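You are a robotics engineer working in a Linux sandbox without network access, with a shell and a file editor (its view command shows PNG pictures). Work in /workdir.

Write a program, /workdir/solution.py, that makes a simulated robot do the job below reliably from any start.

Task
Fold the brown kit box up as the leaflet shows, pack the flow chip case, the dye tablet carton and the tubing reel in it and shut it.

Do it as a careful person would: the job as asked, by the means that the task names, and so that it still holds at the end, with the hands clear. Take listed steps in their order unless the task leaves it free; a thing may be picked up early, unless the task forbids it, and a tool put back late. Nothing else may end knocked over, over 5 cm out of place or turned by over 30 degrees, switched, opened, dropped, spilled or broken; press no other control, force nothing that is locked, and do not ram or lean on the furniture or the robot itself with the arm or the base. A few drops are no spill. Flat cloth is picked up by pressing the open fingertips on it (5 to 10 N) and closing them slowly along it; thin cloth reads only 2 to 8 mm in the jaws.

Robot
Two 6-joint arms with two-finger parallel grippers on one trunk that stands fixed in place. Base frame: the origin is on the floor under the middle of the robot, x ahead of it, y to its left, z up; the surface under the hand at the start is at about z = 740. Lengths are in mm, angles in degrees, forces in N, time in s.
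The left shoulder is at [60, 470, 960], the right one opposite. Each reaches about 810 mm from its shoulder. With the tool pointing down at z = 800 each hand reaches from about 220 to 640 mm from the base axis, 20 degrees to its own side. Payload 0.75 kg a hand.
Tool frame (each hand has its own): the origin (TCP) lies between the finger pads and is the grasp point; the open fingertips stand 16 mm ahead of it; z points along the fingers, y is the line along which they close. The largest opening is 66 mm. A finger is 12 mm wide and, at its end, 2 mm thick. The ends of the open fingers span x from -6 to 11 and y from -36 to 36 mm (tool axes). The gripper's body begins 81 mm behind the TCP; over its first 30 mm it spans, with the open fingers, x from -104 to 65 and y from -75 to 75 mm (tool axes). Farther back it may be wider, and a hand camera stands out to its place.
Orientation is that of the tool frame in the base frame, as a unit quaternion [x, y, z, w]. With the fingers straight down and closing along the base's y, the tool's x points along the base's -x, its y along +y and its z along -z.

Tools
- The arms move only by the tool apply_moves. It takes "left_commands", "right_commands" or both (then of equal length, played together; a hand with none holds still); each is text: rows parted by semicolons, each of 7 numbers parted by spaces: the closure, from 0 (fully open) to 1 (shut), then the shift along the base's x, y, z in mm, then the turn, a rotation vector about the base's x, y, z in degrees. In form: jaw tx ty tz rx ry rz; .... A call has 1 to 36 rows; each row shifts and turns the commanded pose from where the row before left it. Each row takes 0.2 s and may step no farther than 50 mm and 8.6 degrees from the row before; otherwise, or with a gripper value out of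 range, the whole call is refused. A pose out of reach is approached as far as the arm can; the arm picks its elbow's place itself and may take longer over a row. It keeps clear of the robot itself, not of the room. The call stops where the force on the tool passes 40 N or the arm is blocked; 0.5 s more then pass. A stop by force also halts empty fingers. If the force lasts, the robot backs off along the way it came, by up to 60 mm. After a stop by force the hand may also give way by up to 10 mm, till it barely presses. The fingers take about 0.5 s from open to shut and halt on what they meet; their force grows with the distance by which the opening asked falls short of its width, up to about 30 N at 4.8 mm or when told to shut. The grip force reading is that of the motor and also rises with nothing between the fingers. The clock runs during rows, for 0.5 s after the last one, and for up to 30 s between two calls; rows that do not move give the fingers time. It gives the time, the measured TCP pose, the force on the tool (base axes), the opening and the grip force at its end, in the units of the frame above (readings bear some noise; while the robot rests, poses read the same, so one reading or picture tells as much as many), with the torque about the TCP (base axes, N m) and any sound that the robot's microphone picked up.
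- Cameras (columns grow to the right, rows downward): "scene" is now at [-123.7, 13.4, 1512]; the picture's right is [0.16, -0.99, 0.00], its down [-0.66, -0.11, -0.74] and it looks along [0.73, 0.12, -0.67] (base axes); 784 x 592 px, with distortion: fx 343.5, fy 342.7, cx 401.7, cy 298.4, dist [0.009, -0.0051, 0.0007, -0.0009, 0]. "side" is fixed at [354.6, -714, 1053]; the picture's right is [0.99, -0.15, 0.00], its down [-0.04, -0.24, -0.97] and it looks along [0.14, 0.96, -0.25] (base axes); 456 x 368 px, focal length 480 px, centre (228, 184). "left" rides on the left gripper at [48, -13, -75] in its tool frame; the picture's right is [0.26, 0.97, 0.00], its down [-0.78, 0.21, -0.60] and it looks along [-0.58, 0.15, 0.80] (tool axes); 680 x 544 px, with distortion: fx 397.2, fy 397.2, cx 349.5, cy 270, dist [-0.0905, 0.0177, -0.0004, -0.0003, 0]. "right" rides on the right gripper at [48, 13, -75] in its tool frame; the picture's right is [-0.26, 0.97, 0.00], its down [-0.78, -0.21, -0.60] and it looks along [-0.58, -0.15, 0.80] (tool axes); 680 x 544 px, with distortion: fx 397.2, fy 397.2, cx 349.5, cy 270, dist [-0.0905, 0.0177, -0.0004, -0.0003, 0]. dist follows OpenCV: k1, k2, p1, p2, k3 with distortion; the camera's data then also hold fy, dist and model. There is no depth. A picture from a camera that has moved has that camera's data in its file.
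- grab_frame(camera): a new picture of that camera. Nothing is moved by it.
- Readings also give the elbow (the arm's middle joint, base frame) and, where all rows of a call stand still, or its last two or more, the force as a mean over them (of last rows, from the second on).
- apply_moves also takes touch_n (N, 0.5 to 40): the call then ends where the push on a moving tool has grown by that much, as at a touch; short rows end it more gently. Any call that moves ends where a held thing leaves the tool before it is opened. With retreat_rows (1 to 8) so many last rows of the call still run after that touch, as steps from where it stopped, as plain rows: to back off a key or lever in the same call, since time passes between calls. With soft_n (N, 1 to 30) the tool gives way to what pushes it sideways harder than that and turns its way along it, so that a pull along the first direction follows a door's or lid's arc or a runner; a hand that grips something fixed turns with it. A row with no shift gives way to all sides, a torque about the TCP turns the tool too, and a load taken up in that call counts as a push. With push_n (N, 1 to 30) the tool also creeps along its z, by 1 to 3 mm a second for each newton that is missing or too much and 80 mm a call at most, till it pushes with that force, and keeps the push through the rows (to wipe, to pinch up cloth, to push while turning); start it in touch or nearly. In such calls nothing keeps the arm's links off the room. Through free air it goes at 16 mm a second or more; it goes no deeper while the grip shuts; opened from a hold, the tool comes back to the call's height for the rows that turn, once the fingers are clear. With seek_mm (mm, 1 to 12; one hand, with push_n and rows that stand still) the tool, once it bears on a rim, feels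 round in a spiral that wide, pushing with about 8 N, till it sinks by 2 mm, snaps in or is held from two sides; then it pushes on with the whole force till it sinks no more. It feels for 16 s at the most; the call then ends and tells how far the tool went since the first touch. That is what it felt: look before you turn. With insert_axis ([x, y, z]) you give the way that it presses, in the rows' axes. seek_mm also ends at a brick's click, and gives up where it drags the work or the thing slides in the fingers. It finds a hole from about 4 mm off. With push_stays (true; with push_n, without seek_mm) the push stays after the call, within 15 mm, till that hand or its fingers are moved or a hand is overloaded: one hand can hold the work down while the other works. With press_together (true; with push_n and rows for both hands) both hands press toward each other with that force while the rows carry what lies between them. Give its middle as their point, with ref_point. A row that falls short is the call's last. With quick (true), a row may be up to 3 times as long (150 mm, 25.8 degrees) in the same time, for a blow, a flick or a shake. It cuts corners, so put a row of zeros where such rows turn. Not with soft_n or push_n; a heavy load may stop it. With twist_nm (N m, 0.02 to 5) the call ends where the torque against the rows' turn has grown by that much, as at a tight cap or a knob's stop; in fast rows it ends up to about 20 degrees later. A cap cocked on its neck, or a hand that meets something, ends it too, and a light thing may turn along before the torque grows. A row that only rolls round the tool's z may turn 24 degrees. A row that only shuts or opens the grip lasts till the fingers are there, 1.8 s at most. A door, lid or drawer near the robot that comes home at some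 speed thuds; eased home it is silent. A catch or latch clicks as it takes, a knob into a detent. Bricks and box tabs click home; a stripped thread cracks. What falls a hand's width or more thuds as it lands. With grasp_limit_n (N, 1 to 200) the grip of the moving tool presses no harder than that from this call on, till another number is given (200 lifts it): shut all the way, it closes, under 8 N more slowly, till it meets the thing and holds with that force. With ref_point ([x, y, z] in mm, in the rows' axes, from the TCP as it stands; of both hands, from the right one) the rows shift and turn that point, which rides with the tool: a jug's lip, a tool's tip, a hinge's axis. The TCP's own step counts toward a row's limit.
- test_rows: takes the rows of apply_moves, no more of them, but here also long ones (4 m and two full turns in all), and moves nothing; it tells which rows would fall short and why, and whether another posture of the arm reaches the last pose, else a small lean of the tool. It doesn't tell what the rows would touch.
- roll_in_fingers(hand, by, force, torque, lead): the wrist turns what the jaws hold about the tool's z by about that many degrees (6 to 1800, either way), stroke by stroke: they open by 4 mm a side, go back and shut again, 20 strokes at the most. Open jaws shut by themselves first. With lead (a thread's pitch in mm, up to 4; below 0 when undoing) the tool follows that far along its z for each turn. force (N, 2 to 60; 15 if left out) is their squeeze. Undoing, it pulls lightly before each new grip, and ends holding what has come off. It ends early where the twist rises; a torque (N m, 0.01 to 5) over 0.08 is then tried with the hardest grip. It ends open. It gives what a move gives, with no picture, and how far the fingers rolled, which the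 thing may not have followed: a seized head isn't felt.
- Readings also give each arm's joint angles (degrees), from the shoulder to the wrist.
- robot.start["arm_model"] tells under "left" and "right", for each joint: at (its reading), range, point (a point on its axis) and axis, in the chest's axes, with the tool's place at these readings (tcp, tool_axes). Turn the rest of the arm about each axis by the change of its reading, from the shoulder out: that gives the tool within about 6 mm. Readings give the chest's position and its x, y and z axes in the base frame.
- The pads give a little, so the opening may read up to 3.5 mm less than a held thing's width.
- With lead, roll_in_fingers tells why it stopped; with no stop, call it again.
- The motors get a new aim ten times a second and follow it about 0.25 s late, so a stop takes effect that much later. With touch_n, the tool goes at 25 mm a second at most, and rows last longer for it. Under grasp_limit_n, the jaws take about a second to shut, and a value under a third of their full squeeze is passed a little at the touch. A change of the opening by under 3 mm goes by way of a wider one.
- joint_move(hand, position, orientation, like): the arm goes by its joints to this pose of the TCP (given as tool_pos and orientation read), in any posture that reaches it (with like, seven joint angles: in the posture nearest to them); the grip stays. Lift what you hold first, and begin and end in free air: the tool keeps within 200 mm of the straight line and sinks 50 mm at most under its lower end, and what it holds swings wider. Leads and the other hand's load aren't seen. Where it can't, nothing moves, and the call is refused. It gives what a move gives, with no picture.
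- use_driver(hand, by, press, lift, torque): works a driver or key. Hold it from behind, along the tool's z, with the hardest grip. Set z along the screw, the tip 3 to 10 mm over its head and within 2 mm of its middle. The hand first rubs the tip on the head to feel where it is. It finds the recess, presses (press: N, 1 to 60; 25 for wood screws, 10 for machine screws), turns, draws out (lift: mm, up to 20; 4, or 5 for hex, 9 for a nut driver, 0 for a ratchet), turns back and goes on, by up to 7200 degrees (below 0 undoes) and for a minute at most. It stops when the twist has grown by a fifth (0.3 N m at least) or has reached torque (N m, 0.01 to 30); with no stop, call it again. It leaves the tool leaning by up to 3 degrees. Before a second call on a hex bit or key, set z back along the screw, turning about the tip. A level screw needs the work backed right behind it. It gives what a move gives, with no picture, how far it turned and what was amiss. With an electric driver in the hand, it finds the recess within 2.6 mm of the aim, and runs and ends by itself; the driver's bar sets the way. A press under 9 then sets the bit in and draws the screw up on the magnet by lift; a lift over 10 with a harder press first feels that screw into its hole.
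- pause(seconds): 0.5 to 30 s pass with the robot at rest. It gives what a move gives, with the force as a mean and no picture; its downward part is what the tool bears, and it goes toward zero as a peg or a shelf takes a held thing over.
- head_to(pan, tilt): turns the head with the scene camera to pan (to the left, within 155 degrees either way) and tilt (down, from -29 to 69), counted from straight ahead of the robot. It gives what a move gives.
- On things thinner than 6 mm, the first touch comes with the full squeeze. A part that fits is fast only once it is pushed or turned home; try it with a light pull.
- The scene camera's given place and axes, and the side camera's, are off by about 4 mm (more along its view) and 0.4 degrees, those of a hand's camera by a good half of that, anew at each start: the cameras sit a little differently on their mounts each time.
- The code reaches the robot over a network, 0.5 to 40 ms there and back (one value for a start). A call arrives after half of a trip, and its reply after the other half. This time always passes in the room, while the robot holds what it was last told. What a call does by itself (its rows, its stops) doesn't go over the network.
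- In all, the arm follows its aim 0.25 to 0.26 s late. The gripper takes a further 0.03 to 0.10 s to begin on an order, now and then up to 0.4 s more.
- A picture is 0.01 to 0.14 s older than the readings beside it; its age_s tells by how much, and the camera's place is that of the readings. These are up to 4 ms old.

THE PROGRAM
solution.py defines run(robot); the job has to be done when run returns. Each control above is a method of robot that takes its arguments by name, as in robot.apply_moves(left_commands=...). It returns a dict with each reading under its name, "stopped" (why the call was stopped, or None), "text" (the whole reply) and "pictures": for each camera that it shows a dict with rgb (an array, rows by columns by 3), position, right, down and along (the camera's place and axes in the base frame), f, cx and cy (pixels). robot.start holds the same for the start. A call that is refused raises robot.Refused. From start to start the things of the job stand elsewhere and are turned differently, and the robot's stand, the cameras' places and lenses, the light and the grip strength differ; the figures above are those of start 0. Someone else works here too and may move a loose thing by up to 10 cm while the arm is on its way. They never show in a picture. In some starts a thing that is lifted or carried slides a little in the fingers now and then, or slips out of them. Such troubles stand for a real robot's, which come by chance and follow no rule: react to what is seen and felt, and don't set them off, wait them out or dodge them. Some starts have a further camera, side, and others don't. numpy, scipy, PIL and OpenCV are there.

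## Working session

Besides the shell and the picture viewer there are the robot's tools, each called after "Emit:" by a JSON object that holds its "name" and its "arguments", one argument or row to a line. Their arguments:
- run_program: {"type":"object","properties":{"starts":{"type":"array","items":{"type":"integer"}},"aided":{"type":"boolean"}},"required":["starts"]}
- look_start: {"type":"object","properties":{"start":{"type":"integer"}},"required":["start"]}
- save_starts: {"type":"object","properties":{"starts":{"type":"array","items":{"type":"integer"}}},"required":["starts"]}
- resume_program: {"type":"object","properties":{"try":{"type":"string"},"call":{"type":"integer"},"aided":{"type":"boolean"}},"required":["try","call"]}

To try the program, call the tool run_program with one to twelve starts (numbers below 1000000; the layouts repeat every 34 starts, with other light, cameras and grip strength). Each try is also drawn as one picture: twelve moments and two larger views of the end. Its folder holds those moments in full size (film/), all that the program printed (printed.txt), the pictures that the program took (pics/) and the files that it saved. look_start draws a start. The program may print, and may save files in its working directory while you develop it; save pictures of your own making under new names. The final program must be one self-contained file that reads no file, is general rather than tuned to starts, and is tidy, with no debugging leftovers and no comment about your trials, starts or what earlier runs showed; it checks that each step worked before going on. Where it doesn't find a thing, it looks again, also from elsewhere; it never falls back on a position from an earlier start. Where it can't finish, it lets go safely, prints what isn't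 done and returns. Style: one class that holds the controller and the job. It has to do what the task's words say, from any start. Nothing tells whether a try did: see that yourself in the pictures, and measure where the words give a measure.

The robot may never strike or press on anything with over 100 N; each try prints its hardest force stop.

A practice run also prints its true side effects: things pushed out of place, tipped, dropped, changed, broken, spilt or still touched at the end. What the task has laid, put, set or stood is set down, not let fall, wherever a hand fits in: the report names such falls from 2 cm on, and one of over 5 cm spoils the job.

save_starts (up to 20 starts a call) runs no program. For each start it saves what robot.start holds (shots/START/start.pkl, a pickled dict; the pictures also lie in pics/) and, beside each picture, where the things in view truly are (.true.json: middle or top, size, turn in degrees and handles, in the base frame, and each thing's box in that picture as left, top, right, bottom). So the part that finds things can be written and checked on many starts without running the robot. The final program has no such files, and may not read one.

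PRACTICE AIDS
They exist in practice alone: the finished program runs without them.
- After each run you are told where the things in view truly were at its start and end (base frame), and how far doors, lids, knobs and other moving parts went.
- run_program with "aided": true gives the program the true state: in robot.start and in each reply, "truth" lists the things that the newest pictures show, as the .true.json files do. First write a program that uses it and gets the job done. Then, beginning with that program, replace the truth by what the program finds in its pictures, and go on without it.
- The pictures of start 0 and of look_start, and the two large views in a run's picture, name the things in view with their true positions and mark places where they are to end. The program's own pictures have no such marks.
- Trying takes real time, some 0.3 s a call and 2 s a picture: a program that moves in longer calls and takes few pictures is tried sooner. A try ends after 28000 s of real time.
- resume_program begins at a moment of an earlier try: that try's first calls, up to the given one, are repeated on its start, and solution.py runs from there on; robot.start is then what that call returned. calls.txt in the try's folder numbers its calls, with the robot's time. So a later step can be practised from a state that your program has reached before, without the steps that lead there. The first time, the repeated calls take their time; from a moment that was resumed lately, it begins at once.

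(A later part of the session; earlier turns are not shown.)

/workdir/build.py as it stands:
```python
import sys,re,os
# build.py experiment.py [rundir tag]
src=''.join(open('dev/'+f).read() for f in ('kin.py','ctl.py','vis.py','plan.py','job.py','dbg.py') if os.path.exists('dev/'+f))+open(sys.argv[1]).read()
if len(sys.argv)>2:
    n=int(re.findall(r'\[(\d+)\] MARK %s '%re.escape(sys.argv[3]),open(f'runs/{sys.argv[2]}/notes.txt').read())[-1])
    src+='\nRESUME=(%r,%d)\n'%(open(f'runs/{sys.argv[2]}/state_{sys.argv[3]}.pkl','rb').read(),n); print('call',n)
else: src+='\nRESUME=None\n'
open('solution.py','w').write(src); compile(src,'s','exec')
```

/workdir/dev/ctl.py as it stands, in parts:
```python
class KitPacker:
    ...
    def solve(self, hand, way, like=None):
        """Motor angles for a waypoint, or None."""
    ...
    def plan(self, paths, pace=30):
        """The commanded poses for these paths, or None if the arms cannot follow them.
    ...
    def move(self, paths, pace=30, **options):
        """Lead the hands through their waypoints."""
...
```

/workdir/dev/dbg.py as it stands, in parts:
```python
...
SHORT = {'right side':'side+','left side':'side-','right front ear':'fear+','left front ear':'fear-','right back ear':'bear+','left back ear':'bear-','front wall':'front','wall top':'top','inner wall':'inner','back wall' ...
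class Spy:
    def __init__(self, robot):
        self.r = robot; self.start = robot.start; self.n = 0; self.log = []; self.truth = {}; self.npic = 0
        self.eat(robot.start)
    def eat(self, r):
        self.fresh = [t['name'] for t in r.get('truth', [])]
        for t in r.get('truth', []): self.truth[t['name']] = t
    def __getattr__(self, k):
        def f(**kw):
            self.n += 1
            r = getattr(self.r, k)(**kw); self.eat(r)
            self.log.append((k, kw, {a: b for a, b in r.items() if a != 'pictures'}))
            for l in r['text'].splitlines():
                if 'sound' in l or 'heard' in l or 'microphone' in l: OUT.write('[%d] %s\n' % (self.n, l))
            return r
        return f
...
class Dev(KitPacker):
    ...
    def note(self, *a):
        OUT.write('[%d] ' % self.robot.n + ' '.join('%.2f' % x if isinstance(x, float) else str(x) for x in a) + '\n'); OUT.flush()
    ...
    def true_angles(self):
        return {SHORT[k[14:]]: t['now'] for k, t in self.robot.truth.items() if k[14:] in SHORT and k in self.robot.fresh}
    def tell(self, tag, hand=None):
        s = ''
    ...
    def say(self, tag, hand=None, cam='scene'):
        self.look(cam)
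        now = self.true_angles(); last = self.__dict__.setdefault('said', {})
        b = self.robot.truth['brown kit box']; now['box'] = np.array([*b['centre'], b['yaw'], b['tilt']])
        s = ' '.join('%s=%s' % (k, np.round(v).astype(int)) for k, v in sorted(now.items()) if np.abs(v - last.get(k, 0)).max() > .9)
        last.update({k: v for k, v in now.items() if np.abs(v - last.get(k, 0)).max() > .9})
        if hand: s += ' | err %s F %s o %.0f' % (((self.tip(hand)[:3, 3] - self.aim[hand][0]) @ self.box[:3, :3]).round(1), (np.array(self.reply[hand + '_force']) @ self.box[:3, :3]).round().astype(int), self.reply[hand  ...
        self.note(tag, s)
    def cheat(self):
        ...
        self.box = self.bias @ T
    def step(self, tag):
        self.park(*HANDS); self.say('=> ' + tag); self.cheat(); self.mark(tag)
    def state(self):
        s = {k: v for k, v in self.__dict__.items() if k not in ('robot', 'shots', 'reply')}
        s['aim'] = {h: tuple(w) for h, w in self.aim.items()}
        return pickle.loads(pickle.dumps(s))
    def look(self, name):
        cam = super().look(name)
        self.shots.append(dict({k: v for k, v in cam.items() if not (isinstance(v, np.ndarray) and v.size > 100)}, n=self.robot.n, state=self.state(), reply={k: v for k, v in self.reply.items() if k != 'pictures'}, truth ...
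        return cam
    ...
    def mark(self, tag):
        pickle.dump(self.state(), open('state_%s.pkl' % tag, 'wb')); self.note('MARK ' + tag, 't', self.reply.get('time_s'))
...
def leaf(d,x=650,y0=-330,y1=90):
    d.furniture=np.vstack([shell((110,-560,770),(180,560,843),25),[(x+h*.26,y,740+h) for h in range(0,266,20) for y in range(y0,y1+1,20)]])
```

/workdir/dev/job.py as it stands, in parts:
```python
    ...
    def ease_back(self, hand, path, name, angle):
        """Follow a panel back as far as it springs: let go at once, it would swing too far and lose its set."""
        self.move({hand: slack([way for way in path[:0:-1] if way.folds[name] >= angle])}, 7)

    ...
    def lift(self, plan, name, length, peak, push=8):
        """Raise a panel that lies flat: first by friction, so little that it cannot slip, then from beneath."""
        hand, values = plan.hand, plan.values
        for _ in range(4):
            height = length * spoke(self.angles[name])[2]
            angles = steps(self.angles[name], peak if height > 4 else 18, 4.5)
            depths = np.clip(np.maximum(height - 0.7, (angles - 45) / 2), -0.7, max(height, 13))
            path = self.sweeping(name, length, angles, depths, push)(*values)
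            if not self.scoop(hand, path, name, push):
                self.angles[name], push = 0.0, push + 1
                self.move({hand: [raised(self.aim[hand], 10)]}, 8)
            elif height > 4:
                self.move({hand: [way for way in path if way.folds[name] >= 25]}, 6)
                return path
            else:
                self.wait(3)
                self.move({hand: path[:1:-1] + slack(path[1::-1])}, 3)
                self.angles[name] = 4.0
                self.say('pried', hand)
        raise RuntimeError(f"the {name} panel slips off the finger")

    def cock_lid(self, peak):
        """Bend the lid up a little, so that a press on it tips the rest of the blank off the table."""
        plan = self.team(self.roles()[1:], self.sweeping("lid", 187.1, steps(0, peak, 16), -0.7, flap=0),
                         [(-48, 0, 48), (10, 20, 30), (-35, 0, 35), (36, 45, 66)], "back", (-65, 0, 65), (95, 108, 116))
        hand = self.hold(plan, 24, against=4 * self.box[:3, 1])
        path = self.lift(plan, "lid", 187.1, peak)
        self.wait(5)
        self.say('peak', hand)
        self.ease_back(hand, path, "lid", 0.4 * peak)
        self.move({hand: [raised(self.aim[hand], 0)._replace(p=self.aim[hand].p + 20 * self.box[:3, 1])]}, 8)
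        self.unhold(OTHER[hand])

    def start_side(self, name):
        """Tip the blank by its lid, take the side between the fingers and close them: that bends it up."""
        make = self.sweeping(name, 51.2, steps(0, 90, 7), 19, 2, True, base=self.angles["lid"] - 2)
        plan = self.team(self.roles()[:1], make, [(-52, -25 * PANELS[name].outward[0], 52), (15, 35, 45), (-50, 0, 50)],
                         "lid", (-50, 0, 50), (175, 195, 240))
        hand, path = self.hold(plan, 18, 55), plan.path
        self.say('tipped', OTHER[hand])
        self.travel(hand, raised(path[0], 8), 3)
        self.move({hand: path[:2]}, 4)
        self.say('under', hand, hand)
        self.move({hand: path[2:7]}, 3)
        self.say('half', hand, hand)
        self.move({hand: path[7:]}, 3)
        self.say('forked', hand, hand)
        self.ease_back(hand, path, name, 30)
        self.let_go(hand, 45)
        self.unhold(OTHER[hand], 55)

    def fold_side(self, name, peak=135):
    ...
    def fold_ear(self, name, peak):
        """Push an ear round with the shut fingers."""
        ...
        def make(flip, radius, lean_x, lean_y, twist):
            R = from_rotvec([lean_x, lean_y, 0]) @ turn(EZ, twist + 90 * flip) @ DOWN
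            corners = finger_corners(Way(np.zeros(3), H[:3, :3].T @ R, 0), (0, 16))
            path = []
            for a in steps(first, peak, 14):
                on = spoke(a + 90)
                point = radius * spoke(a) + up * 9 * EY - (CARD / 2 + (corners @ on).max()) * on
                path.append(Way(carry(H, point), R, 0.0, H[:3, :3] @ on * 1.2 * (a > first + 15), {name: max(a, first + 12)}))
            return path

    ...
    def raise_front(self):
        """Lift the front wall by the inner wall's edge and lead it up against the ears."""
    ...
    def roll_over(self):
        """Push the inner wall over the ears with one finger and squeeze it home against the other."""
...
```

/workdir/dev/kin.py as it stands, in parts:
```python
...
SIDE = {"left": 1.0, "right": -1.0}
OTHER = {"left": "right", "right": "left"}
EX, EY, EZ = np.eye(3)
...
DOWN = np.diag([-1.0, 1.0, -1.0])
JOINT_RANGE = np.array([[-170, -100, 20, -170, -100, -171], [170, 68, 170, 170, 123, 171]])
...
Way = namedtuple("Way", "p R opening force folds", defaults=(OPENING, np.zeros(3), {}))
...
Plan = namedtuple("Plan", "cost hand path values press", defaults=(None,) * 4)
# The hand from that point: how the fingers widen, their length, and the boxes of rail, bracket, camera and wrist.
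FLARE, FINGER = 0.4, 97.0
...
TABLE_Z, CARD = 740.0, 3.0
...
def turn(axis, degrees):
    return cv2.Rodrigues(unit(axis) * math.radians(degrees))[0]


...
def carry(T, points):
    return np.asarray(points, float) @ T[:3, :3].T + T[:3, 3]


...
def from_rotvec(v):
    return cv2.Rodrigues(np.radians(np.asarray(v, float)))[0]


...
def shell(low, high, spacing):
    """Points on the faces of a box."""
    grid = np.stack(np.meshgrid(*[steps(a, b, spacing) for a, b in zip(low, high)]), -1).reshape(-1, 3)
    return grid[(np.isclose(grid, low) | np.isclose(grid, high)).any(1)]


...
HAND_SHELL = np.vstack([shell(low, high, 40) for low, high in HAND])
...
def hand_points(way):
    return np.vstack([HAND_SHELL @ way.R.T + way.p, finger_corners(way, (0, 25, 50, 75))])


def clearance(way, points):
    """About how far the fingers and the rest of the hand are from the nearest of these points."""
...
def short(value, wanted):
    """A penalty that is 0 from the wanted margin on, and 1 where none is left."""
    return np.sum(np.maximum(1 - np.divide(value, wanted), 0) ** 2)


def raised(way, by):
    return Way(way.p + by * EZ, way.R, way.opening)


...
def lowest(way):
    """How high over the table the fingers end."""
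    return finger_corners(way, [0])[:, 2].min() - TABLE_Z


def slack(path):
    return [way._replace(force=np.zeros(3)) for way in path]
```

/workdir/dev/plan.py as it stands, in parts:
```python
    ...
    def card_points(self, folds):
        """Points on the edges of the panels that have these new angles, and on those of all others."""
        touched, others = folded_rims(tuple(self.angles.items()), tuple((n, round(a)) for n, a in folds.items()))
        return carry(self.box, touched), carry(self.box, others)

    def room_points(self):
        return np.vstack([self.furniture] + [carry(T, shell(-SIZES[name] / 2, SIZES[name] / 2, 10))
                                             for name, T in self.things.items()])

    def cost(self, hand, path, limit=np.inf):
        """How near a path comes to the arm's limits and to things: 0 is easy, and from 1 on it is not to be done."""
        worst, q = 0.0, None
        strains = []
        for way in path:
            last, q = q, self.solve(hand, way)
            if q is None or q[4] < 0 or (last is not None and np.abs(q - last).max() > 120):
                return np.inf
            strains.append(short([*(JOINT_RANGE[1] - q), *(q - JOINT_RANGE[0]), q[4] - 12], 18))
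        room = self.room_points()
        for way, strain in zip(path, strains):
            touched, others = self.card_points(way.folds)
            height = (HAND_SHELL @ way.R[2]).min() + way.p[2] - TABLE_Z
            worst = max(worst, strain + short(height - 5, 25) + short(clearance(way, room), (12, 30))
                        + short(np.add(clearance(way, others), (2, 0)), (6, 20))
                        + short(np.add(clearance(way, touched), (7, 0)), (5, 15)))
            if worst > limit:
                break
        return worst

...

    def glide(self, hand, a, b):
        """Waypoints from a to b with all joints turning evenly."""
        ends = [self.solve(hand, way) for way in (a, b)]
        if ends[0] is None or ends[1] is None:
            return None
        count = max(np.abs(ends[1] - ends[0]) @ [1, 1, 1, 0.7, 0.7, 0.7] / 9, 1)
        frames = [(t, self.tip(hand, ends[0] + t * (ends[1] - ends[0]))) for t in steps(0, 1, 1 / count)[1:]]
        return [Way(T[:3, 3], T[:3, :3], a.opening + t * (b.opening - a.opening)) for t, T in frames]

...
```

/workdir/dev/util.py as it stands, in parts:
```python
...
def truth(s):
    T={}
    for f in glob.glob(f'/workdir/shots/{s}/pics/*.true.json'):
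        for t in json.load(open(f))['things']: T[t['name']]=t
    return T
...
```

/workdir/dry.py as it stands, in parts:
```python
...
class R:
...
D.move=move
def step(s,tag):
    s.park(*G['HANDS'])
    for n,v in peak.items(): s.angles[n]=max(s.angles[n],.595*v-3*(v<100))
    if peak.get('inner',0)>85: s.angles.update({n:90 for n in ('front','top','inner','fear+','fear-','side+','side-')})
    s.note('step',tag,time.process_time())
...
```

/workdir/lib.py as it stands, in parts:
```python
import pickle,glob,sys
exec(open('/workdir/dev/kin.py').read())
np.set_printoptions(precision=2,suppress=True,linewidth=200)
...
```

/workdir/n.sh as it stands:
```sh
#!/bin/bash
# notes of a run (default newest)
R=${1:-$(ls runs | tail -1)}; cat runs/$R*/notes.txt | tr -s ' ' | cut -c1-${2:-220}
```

```bash
cd /workdir && ./n.sh
```

```text
[43] start box=[ 409 7 741 -174 0]
[43] plan 0.25 right [ 1. 0. 20. 0. 45.]
[50] a0 0.00 7.69 -0.45
[51] a4 0.21 7.01 0.04
[52] a9 0.90 6.53 -0.40
[53] a13 1.93 7.07 -0.09
[54] a18 2.58 8.69 0.20
[57] pried box=[ 408 7 741 -174 0] lid=1 | err [-1.5 -1.3 3. ] F [-1 0 -1] o 45
[61] a4 0.00 8.84 -4.67
[62] a8 0.00 8.23 -5.16
[63] a12 0.00 7.89 -5.75
[64] a16 0.08 8.41 -6.29
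[65] a20 0.00 8.10 -6.63
[68] peak flap=4 lid=46 | err [ 0.8 -1.3 -1.1] F [ 0 1 -2] o 45
[76] => cock box=[ 408 5 742 -174 0] flap=1 lid=20
[76] MARK cock t 196.30
[76] plan 0.15 left [ 1. -27. 15. -12.]
[79] tipped back=-2 box=[ 408 4 762 -174 8] lid=11 | err [-1. -0.7 0.2] F [-3 -1 16] o 0
[82] under | err [-5. -2. 2.5] F [ 1 -3 1] o 66
[84] half | err [-6.7 -3. -2.1] F [-1 0 -2] o 20
[86] forked | err [-1. -0. 2.1] F [ 2 -4 0] o 3
[94] => s+ box=[ 409 5 742 -175 0] lid=15
[94] MARK s+ t 243.70
[94] plan 0.70 left [-1. 50. 16. 39.]
[97] tipped box=[ 409 3 761 -175 8] lid=10 | err [-0.1 -0.5 0.1] F [-1 -1 17] o 0
[100] under box=[ 409 3 764 -175 9] lid=12 | err [-1.9 -1.4 -3. ] F [-7 5 -2] o 66
[102] half box=[ 405 1 772 -174 13] lid=15 side-=15 | err [-3.7 -3.4 -3.6] F [-5 4 -2] o 21
[104] forked back=-1 box=[ 403 3 764 -174 9] lid=11 side-=71 | err [-8.8 -6.2 -1.5] F [-3 3 0] o 5
[112] => s- bear+=1 box=[ 403 5 742 -174 0] lid=15
[112] MARK s- t 290.90
[112] plan 1.32 right [-1. 27. 0. 15. 37.]
[117] Traceback (most recent call last): / File "solution.py", line 1014, in run / File "solution.py", line 1035, in experiment / File "solution.py", line 843, in fold_side / File "solution.py", line 1001, in move / File
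```

```bash
cd /workdir
python3 - <<'E'
s=open('/workdir/dev/job.py').read()
s=s.replace("peak if height > 4 else 18, 4.5)","peak if height > 4 else 20, 5)")
s=s.replace("""                self.move({hand: path[:1:-1] + slack(path[1::-1])}, 3)
                self.angles[name] = 4.0
""","""                self.move({hand: path[:1:-1] + [raised(path[2], 0), raised(path[0], path[2].p[2] - path[0].p[2])]}, 3)
                self.angles[name] = 5.0
""")
s=s.replace('base=self.angles["lid"] - 2)','base=self.tipped)')
s=s.replace('''        self.ease_back(hand, path, "lid", 0.4 * peak)
''','''        self.ease_back(hand, path, "lid", 0.4 * peak)
        self.tipped = 15
''')
open('/workdir/dev/job.py','w').write(s)
E
cat > e12.py <<'E'
def experiment(d):
    leaf(d); d.say('start'); d.cheat()
    d.cock_lid(62); d.step('cock')
    if d.angles['lid']<10: return
    d.start_side('side+'); d.step('s+')
    d.start_side('side-'); d.step('s-')
    if min(d.angles['side+'],d.angles['side-'])<22: return
    d.fold_side('side+'); d.step('f+')
    d.fold_side('side-'); d.step('f-')
    if min(d.angles['side+'],d.angles['side-'])<65: return
    d.fold_ear('fear+',150); d.step('e+')
    d.fold_ear('fear-',150); d.step('e-')
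    if min(d.angles['fear+'],d.angles['fear-'])<65: return
    d.raise_front(); d.step('front')
    if d.angles['front']<30: return
    d.roll_over(); d.step('roll')
E
python3 build.py e12.py 010_start2 cal
```

```text
call 42
```

Emit:
{"name": "resume_program", "arguments": {
  "try": "010_start2",
  "call": 42,
  "aided": true
}}

```text
start 2: the program ran to its end; ended at 298 s after 71 calls; force stops 0; side effects: none; picture: runs/030_start2/film.png
truly, at the start (base frame, mm): brown kit box middle [409.0, 7.0, 741.0], turned -174.0 degrees; flow chip case middle [539.0, 295.0, 749.0], turned 75.0 degrees; brown kit box inside top [409.0, 6.0, 743.0], turned -174.0 degrees; dye tablet carton middle [351.0, 259.0, 749.0], turned 76.0 degrees; tubing reel middle [324.0, -370.0, 749.0], turned -8.0 degrees; brown kit box right back ear middle [312.0, -105.0, 741.0], turned to 0.0 degrees (shut 90.0, open 0.0); brown kit box right lid wing middle [333.0, -204.0, 741.0], turned to 0.0 degrees (shut 90.0, open 0.0); brown kit box back wall middle [419.0, -95.0, 741.0], turned to -0.0 degrees (shut 90.0, open 0.0); brown kit box lid middle [429.0, -191.0, 741.0], turned to 0.0 degrees (shut 90.0, open 0.0); brown kit box right side middle [302.0, -4.0, 741.0], turned to -0.0 degrees (shut 90.0, open 0.0); brown kit box inner wall middle [393.0, 166.0, 741.0], turned to -0.0 degrees (shut 90.0, open 0.0); brown kit box lid flap middle [438.0, -283.0, 741.0], turned to 0.0 degrees (shut 90.0, open 0.0); brown kit box wall top middle [395.0, 138.0, 741.0], turned to -0.0 degrees (shut 90.0, open 0.0); brown kit box left back ear middle [525.0, -83.0, 741.0], turned to 0.0 degrees (shut 90.0, open 0.0); brown kit box left lid wing middle [525.0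, -185.0, 741.0], turned to 0.0 degrees (shut 90.0, open 0.0); brown kit box front wall middle [398.0, 109.0, 741.0], turned to -0.0 degrees (shut 90.0, open 0.0)
truly, at the end (base frame, mm): brown kit box middle [400.0, 7.0, 742.0], turned -173.0 degrees; flow chip case middle [539.0, 295.0, 749.0], turned 75.0 degrees; brown kit box inside top [400.0, 5.0, 744.0], turned -173.0 degrees; dye tablet carton middle [351.0, 259.0, 749.0], turned 76.0 degrees; tubing reel middle [324.0, -370.0, 749.0], turned -8.0 degrees; brown kit box lid flap middle [437.0, -278.0, 780.0], turned to 1.2 degrees (shut 90.0, open 0.0); brown kit box right lid wing middle [330.0, -204.0, 759.0], turned to 0.2 degrees (shut 90.0, open 0.0); brown kit box lid middle [426.0, -189.0, 758.0], turned to 14.9 degrees (shut 90.0, open 0.0); brown kit box inner wall middle [380.0, 165.0, 742.0], turned to 0.1 degrees (shut 90.0, open 0.0); brown kit box left lid wing middle [522.0, -179.0, 759.0], turned to 0.2 degrees (shut 90.0, open 0.0); brown kit box wall top middle [383.0, 137.0, 742.0], turned to 0.1 degrees (shut 90.0, open 0.0); brown kit box right back ear middle [313.0, -107.0, 759.0], turned to 0.1 degrees (shut 90.0, open 0.0); brown kit box left front ear middle [490.0, 122.0, 753.0], turned to 0.0 degrees (shut 90.0, open 0.0); brown kit box front wall middle [387.0, 108.0, 742.0], turned to 0.1 degrees (shut 90.0, open 0.0); brown kit box right front ear middle [286.0, 95.0, 758.0], turned to 0.0 degrees (shut 90.0, open 0.0); brown kit box back wall middle [413.0, -95.0, 742.0], turned to -1.8 degrees (shut 90.0, open 0.0)
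truly, parts that move: brown kit box right back ear turns from 90 (shut) to 0 (open) degrees: 0 at the start, 0 to 0.1 on the way, 0.1 at the end; brown kit box right lid wing turns from 90 (shut) to 0 (open) degrees: 0 at the start, 0 to 0.2 on the way, 0.2 at the end; brown kit box back wall turns from 90 (shut) to 0 (open) degrees: -0 at the start, -3.1 to 1 on the way, -1.8 at the end; brown kit box lid turns from 90 (shut) to 0 (open) degrees: 0 at the start, 0 to 61.7 on the way, 14.9 at the end; brown kit box right side turns from 90 (shut) to 0 (open) degrees: -0 at the start, -0 to 79.7 on the way, 38.6 at the end; brown kit box inner wall turns from 90 (shut) to 0 (open) degrees: -0 at the start, -0 to 0.1 on the way, 0.1 at the end; brown kit box lid flap turns from 90 (shut) to 0 (open) degrees: 0 at the start, -0.1 to 5.3 on the way, 1.2 at the end; brown kit box wall top turns from 90 (shut) to 0 (open) degrees: -0 at the start, -0 to 0.1 on the way, 0.1 at the end
```

```bash
cd /workdir && ./n.sh
```

```text
[43] start box=[ 409 7 741 -174 0]
[43] plan 0.25 right [ 1. 0. 20. 0. 45.]
[50] a0 0.00 8.92 -0.35
[51] a5 0.00 7.56 -0.11
[52] a10 0.31 5.83 -0.05
[53] a15 1.83 6.90 0.21
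[54] a20 2.59 7.12 0.09
[57] pried box=[ 408 7 741 -174 0] flap=1 lid=5 | err [-1. -1.7 -0.3] F [-3 -1 -1] o 45
[61] a5 0.00 11.79 -8.67
[62] a9 0.00 5.83 0.79
[63] a14 1.52 6.90 0.96
[64] a19 2.28 5.24 2.65
[65] a24 3.00 6.77 2.60
[68] peak flap=3 lid=62 | err [-0.9 -0.2 -0.3] F [2 2 0] o 45
[76] => cock box=[ 409 5 742 -174 0] flap=1 lid=28
[76] MARK cock t 200.60
[76] plan 0.18 left [ 1. -18. 15. -14.]
[79] tipped back=-3 box=[ 409 3 770 -174 12] lid=14 | err [-0.2 0.9 0. ] F [-1 0 16] o 0
[83] under box=[ 409 3 767 -174 11] lid=13 | err [-0.5 -3.5 -1.5] F [ 2 -5 1] o 66
[85] half box=[ 411 2 774 -175 13] lid=16 side+=18 | err [ 3.1 -4.7 -6.4] F [3 1 0] o 22
[87] forked back=1 bear-=2 box=[ 411 2 770 -175 14] lid=13 side+=80 | err [ 5. -2.1 -1.3] F [ 4 -7 2] o 5
[95] => s+ back=-2 box=[ 410 6 742 -175 0] lid=17
[95] MARK s+ t 250.80
[95] plan 0.79 left [-1. 52. 15. 40.]
[98] tipped box=[ 411 4 762 -175 8] lid=11 side+=39 | err [0.5 1. 0.1] F [-1 0 17] o 0
[101] under box=[ 410 4 765 -175 9] lid=12 | err [-1.7 -2. -3.5] F [-8 4 -2] o 66
[103] half box=[ 405 2 776 -174 15] lid=17 side-=11 | err [-2.7 -5.1 -5.6] F [-5 1 -2] o 21
[105] forked box=[ 401 4 770 -173 12] lid=14 side-=59 | err [-12.3 -9.1 -1.1] F [-6 2 -1] o 6
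[113] => s- box=[ 400 7 742 -173 0] lid=15
[113] MARK s- t 298.40
```

```bash
cd /workdir && python3 - <<'E'
s=open('/workdir/dev/dbg.py').read()
s=s.replace("""        return {SHORT[k[14:]]: t['now'] for k, t in self.robot.truth.items() if k[14:] in SHORT and k in self.robot.fresh}
""","""        return truth_angles({k: self.robot.truth[k] for k in self.robot.fresh})
""")
s=s.replace("class Spy:","""def truth_angles(T):
    A = {SHORT[k[14:]]: t['now'] for k, t in T.items() if k[14:] in SHORT}
    for k, t in T.items():
        n = SHORT.get(k[14:], '')
        if 'ear' in n and 'side' + n[-1] not in A and 'brown kit box' in T:
            a = np.array(t['axis']) @ turn(EZ, T['brown kit box']['yaw']); s = 1 if n[-1] == '+' else -1
            a = a * s * (1 if n[0] == 'b' else -1); A['side' + n[-1]] = math.degrees(math.atan2(math.hypot(a[1], a[2]), s * a[0]))
    return A
class Spy:""")
s=s.replace("""self.say('=> ' + tag); self.cheat(); self.mark(tag)""","""self.say('=> ' + tag); self.cheat()
        left = set(need) - set(self.true_angles())
        for c in ('side', 'left', 'right'):
            if left and (c != 'side' or self.__dict__.get('has_side', 1)):
                try: self.look(c)
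                except Exception: self.has_side = 0; continue
                got = {k: v for k, v in self.true_angles().items() if k in left}; self.angles.update(got); left -= set(got); self.note(c, got)
        self.mark(tag)""").replace("def step(self, tag):","def step(self, tag, *need):")
s=s.replace("def step(s,tag)","def step(s,tag,*a)")
open('/workdir/dev/dbg.py','w').write(s)
E
sed -i 's/def step(s,tag)/def step(s,tag,*a)/' dry.py
cat > e12.py <<'E'
def experiment(d):
    leaf(d); d.say('start'); d.cheat()
    d.fold_side('side+'); d.step('f+')
    d.fold_side('side-'); d.step('f-')
    if min(d.angles['side+'],d.angles['side-'])<65: return
    d.fold_ear('fear+',150); d.step('e+','fear+')
    d.fold_ear('fear-',150); d.step('e-','fear-')
    if min(d.angles['fear+'],d.angles['fear-'])<65: return
    d.raise_front(); d.step('front','front','top','inner')
    if d.angles['front']<30: return
    d.roll_over(); d.step('roll')
E
python3 build.py e12.py 030_start2 s-
```

```text
call 113
```

Emit:
{"name": "resume_program", "arguments": {
  "try": "030_start2",
  "call": 113,
  "aided": true
}}

```text
start 2: the program ran to its end; ended at 299 s after 1 calls; force stops 0; side effects: none; picture: runs/031_start2/film.png
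truly, at the start (base frame, mm): brown kit box middle [409.0, 7.0, 741.0], turned -174.0 degrees; flow chip case middle [539.0, 295.0, 749.0], turned 75.0 degrees; brown kit box inside top [409.0, 6.0, 743.0], turned -174.0 degrees; dye tablet carton middle [351.0, 259.0, 749.0], turned 76.0 degrees; tubing reel middle [324.0, -370.0, 749.0], turned -8.0 degrees; brown kit box right back ear middle [312.0, -105.0, 741.0], turned to 0.0 degrees (shut 90.0, open 0.0); brown kit box right lid wing middle [333.0, -204.0, 741.0], turned to 0.0 degrees (shut 90.0, open 0.0); brown kit box back wall middle [419.0, -95.0, 741.0], turned to -0.0 degrees (shut 90.0, open 0.0); brown kit box lid middle [429.0, -191.0, 741.0], turned to 0.0 degrees (shut 90.0, open 0.0); brown kit box right side middle [302.0, -4.0, 741.0], turned to -0.0 degrees (shut 90.0, open 0.0); brown kit box inner wall middle [393.0, 166.0, 741.0], turned to -0.0 degrees (shut 90.0, open 0.0); brown kit box lid flap middle [438.0, -283.0, 741.0], turned to 0.0 degrees (shut 90.0, open 0.0); brown kit box wall top middle [395.0, 138.0, 741.0], turned to -0.0 degrees (shut 90.0, open 0.0); brown kit box left back ear middle [525.0, -83.0, 741.0], turned to 0.0 degrees (shut 90.0, open 0.0); brown kit box left lid wing middle [525.0, -185.0, 741.0], turned to 0.0 degrees (shut 90.0, open 0.0); brown kit box front wall middle [398.0, 109.0, 741.0], turned to -0.0 degrees (shut 90.0, open 0.0)
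truly, at the end (base frame, mm): brown kit box middle [400.0, 7.0, 742.0], turned -173.0 degrees; flow chip case middle [539.0, 295.0, 749.0], turned 75.0 degrees; brown kit box inside top [400.0, 5.0, 744.0], turned -173.0 degrees; dye tablet carton middle [351.0, 259.0, 749.0], turned 76.0 degrees; tubing reel middle [324.0, -370.0, 749.0], turned -8.0 degrees; brown kit box lid flap middle [437.0, -278.0, 780.0], turned to 1.2 degrees (shut 90.0, open 0.0); brown kit box right lid wing middle [330.0, -204.0, 759.0], turned to 0.2 degrees (shut 90.0, open 0.0); brown kit box lid middle [426.0, -189.0, 758.0], turned to 14.9 degrees (shut 90.0, open 0.0); brown kit box inner wall middle [380.0, 165.0, 742.0], turned to 0.1 degrees (shut 90.0, open 0.0); brown kit box left lid wing middle [522.0, -179.0, 759.0], turned to 0.2 degrees (shut 90.0, open 0.0); brown kit box wall top middle [383.0, 137.0, 742.0], turned to 0.1 degrees (shut 90.0, open 0.0); brown kit box right back ear middle [313.0, -107.0, 759.0], turned to 0.1 degrees (shut 90.0, open 0.0); brown kit box left front ear middle [490.0, 122.0, 753.0], turned to 0.0 degrees (shut 90.0, open 0.0); brown kit box front wall middle [387.0, 108.0, 742.0], turned to 0.1 degrees (shut 90.0, open 0.0); brown kit box right front ear middle [286.0, 95.0, 758.0], turned to 0.0 degrees (shut 90.0, open 0.0); brown kit box back wall middle [413.0, -95.0, 742.0], turned to -1.8 degrees (shut 90.0, open 0.0)
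truly, parts that move: brown kit box right back ear turns from 90 (shut) to 0 (open) degrees: 0 at the start, 0 to 0.1 on the way, 0.1 at the end; brown kit box right lid wing turns from 90 (shut) to 0 (open) degrees: 0 at the start, 0 to 0.2 on the way, 0.2 at the end; brown kit box back wall turns from 90 (shut) to 0 (open) degrees: -0 at the start, -3.1 to 1 on the way, -1.8 at the end; brown kit box lid turns from 90 (shut) to 0 (open) degrees: 0 at the start, 0 to 61.7 on the way, 14.9 at the end; brown kit box right side turns from 90 (shut) to 0 (open) degrees: -0 at the start, -0 to 79.7 on the way, 38.6 at the end; brown kit box inner wall turns from 90 (shut) to 0 (open) degrees: -0 at the start, -0 to 0.1 on the way, 0.1 at the end; brown kit box lid flap turns from 90 (shut) to 0 (open) degrees: 0 at the start, -0.1 to 5.3 on the way, 1.2 at the end; brown kit box wall top turns from 90 (shut) to 0 (open) degrees: -0 at the start, -0 to 0.1 on the way, 0.1 at the end
EXCEPTION
```

```bash
cd /workdir && ./n.sh
```

```text
[114] start side-=27
[114] plan 2.10 left [ 1. 10. 2. -15. 42.]
[114] Traceback (most recent call last): / File "solution.py", line 1030, in run / File "solution.py", line 1047, in experiment / File "solution.py", line 842, in fold_side / File "solution.py", line 715, in hold / Runti
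```

```bash
cd /workdir && python3 - <<'E'
s=open('/workdir/dev/plan.py').read()
a=s.index('    def cost('); b=s.index('    def glide(')
s=s[:a]+'''    def cost(self, hand, path, room, other, limit=np.inf):
        """How near a path comes to the arm's limits, to the room and to the other hand: 0 is easy, 1 is barely to be done."""
        worst, q = 0.0, None
        for way in path[::-2] + path[:1]:
            q = self.solve(hand, way)
            if q is None or q[4] < 0:
                return np.inf
            touched, others = self.card_points(way.folds)
            worst = max(worst, short([*(JOINT_RANGE[1] - q), *(q - JOINT_RANGE[0]), q[4] - 12], 18)
                        + short((HAND_SHELL @ way.R[2]).min() + way.p[2] - TABLE_Z - 5, 25)
                        + short(clearance(way, room), (12, 30)) + short(np.subtract(clearance(way, other), 12), 35)
                        + short(np.add(clearance(way, others), (2, 0)), (6, 20))
                        + short(np.add(clearance(way, touched), (7, 0)), (5, 15)))
            if worst > limit:
                break
        return worst

    def choose(self, hands, make, ranges, other=NOWHERE, tries=160):
        """The best plan that make gives for values in these ranges (low, liked, high)."""
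        low, liked, high = np.array(ranges, float).T
        room, best = self.room_points(), Plan(np.inf)
        for k in range(tries):
            hand, flip = hands[k // 2 % len(hands)], (-1) ** k
            x = liked if k < 2 * len(hands) else self.rng.uniform(low, high)
            if k > tries / 2 and best.hand:
                hand, (flip, *x) = best.hand, best.values
                x = np.clip(self.rng.normal(x, (high - low) * (1.1 - k / tries) / 3), low, high)
            path = make(flip, *x)
            cost = 0.2 * np.sum(((x - liked) / (high - low)) ** 2)
            cost += self.cost(hand, path, room, other, best.cost - cost)
            if cost < best.cost:
                best = Plan(cost, hand, path, (flip, *x))
        return best

    def pressing(self, panel):
        """Makes the poses with which shut fingers press on a panel that lies on the table."""
        def make(flip, u, v, lean_x, lean_y, twist):
            way = Way(carry(self.box, [u, v, CARD]), leaning(flip, lean_x, lean_y, twist), 0.0, folds={panel: 0.0})
            return [way._replace(p=way.p + (CARD - lowest(way)) * EZ)]
        return make

    def team(self, hands, make, ranges, panel, us, vs):
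        """The best plan for one of these hands while the other presses on a panel, within these ranges on the blank."""
        best, apart = Plan(np.inf), {}
        for attempt, hand in itertools.product(range(4), hands):
            if best.cost < 0.15 * attempt:
                break
            if attempt % 2 == 0:
                apart[hand] = shell(*carry(self.box, [0, vs[1], 0]) + np.outer([-1, 1], [60, 20, 60])
                                    + [0, -SIDE[hand] * (130 - 25 * attempt), 120], 30)
            work = self.choose([hand], make, ranges, apart[hand])
            if work.hand is None:
                continue
            path = work.path
            moved = np.vstack([self.card_points(way.folds)[0] for way in path[::-2]])
            swept = np.vstack([hand_points(way) for way in path[::-2] + [raised(path[0], 40)]])
            self.furniture, kept = np.vstack([self.furniture, moved[moved[:, 2] > TABLE_Z + 10]]), self.furniture
            hold = self.choose([OTHER[hand]], self.pressing(panel), [us, vs, *LEANS], swept, 300)
            self.furniture = kept
            if hold.hand:
                apart[hand] = hand_points(hold.path[0])
                cost = self.cost(hand, path, self.room_points(), NOWHERE) + hold.cost
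                best = min(best, work._replace(cost=cost, press=hold.path[0]), key=lambda plan: plan.cost)
        return best

'''+s[b:]
open('/workdir/dev/plan.py','w').write(s)
s=open('/workdir/dev/kin.py').read()
s+='''

def leaning(flip, lean_x, lean_y, twist):
    """Tool axes that point down but for a lean about the base's x and y."""
    return from_rotvec([lean_x, lean_y, 0]) @ turn(EZ, twist + 90 * flip) @ DOWN
'''
s=s.replace("# The hand from that point","NOWHERE = np.zeros((0, 3))\nLEANS = [(-48, 0, 48), (-48, 0, 48), (-100, 0, 100)]\n# The hand from that point")
open('/workdir/dev/kin.py','w').write(s)
s=open('/workdir/dev/job.py').read()
s=s.replace("R = from_rotvec([lean_x, lean_y, 0]) @ turn(EZ, twist + 90 * flip) @ DOWN","R = leaning(flip, lean_x, lean_y, twist)")
open('/workdir/dev/job.py','w').write(s)
E
python3 build.py e12.py 030_start2 s- && python3 dry.py 030_start2
```

```text
call 113
[113] plan 0.17 right [ 1. 13.  4.  5. 43.]
[125] step f+ 3.57
[125] plan 0.12 left [ 1. 49.  1. 30. 40.]
[137] step f- 4.95
[137] plan 0.12 left [ 1. 42. -4. -1. -6.]
[148] step e+ 6.41
[148] plan 0.15 left [ 1. 42. -4. -5.  2.]
[159] step e- 7.59
[159] plan 0.10 left [ -1.  -8.  20. -15.  42.]
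[188] step front 8.73
[188] plan 0.13 left [ 1.  0. 18.  0.]
[206] step roll 10.26
```

```bash
cd /workdir && ls && wc -l dev/*.py && cat e12.py
```

```text
a1.py
a2.py
a3.py
a4.py
a5.py
a6.py
build.py
dev
dry.py
e10.py
e11.py
e12.py
e13.py
e14.py
e3.py
e4.py
e5.py
e6.py
e7.py
e8.py
e9.py
exp1.py
exp2.py
fit.pkl
geo.py
half.py
lg.py
lib.py
mont.py
n.sh
ov.py
pics
runs
shots
solution.py
start0
t1.py
t2.py
t3.py
t4.py
t5.py
t6.py
t7.py
t8.py
t9.py
  155 dev/ctl.py
  113 dev/dbg.py
  209 dev/job.py
  299 dev/kin.py
  136 dev/plan.py
   21 dev/util.py
  139 dev/vis.py
 1072 total
def experiment(d):
    leaf(d); d.say('start'); d.cheat()
    d.fold_side('side+'); d.step('f+')
    d.fold_side('side-'); d.step('f-')
    if min(d.angles['side+'],d.angles['side-'])<65: return
    d.fold_ear('fear+',150); d.step('e+','fear+')
    d.fold_ear('fear-',150); d.step('e-','fear-')
    if min(d.angles['fear+'],d.angles['fear-'])<65: return
    d.raise_front(); d.step('front','front','top','inner')
    if d.angles['front']<30: return
    d.roll_over(); d.step('roll')
```

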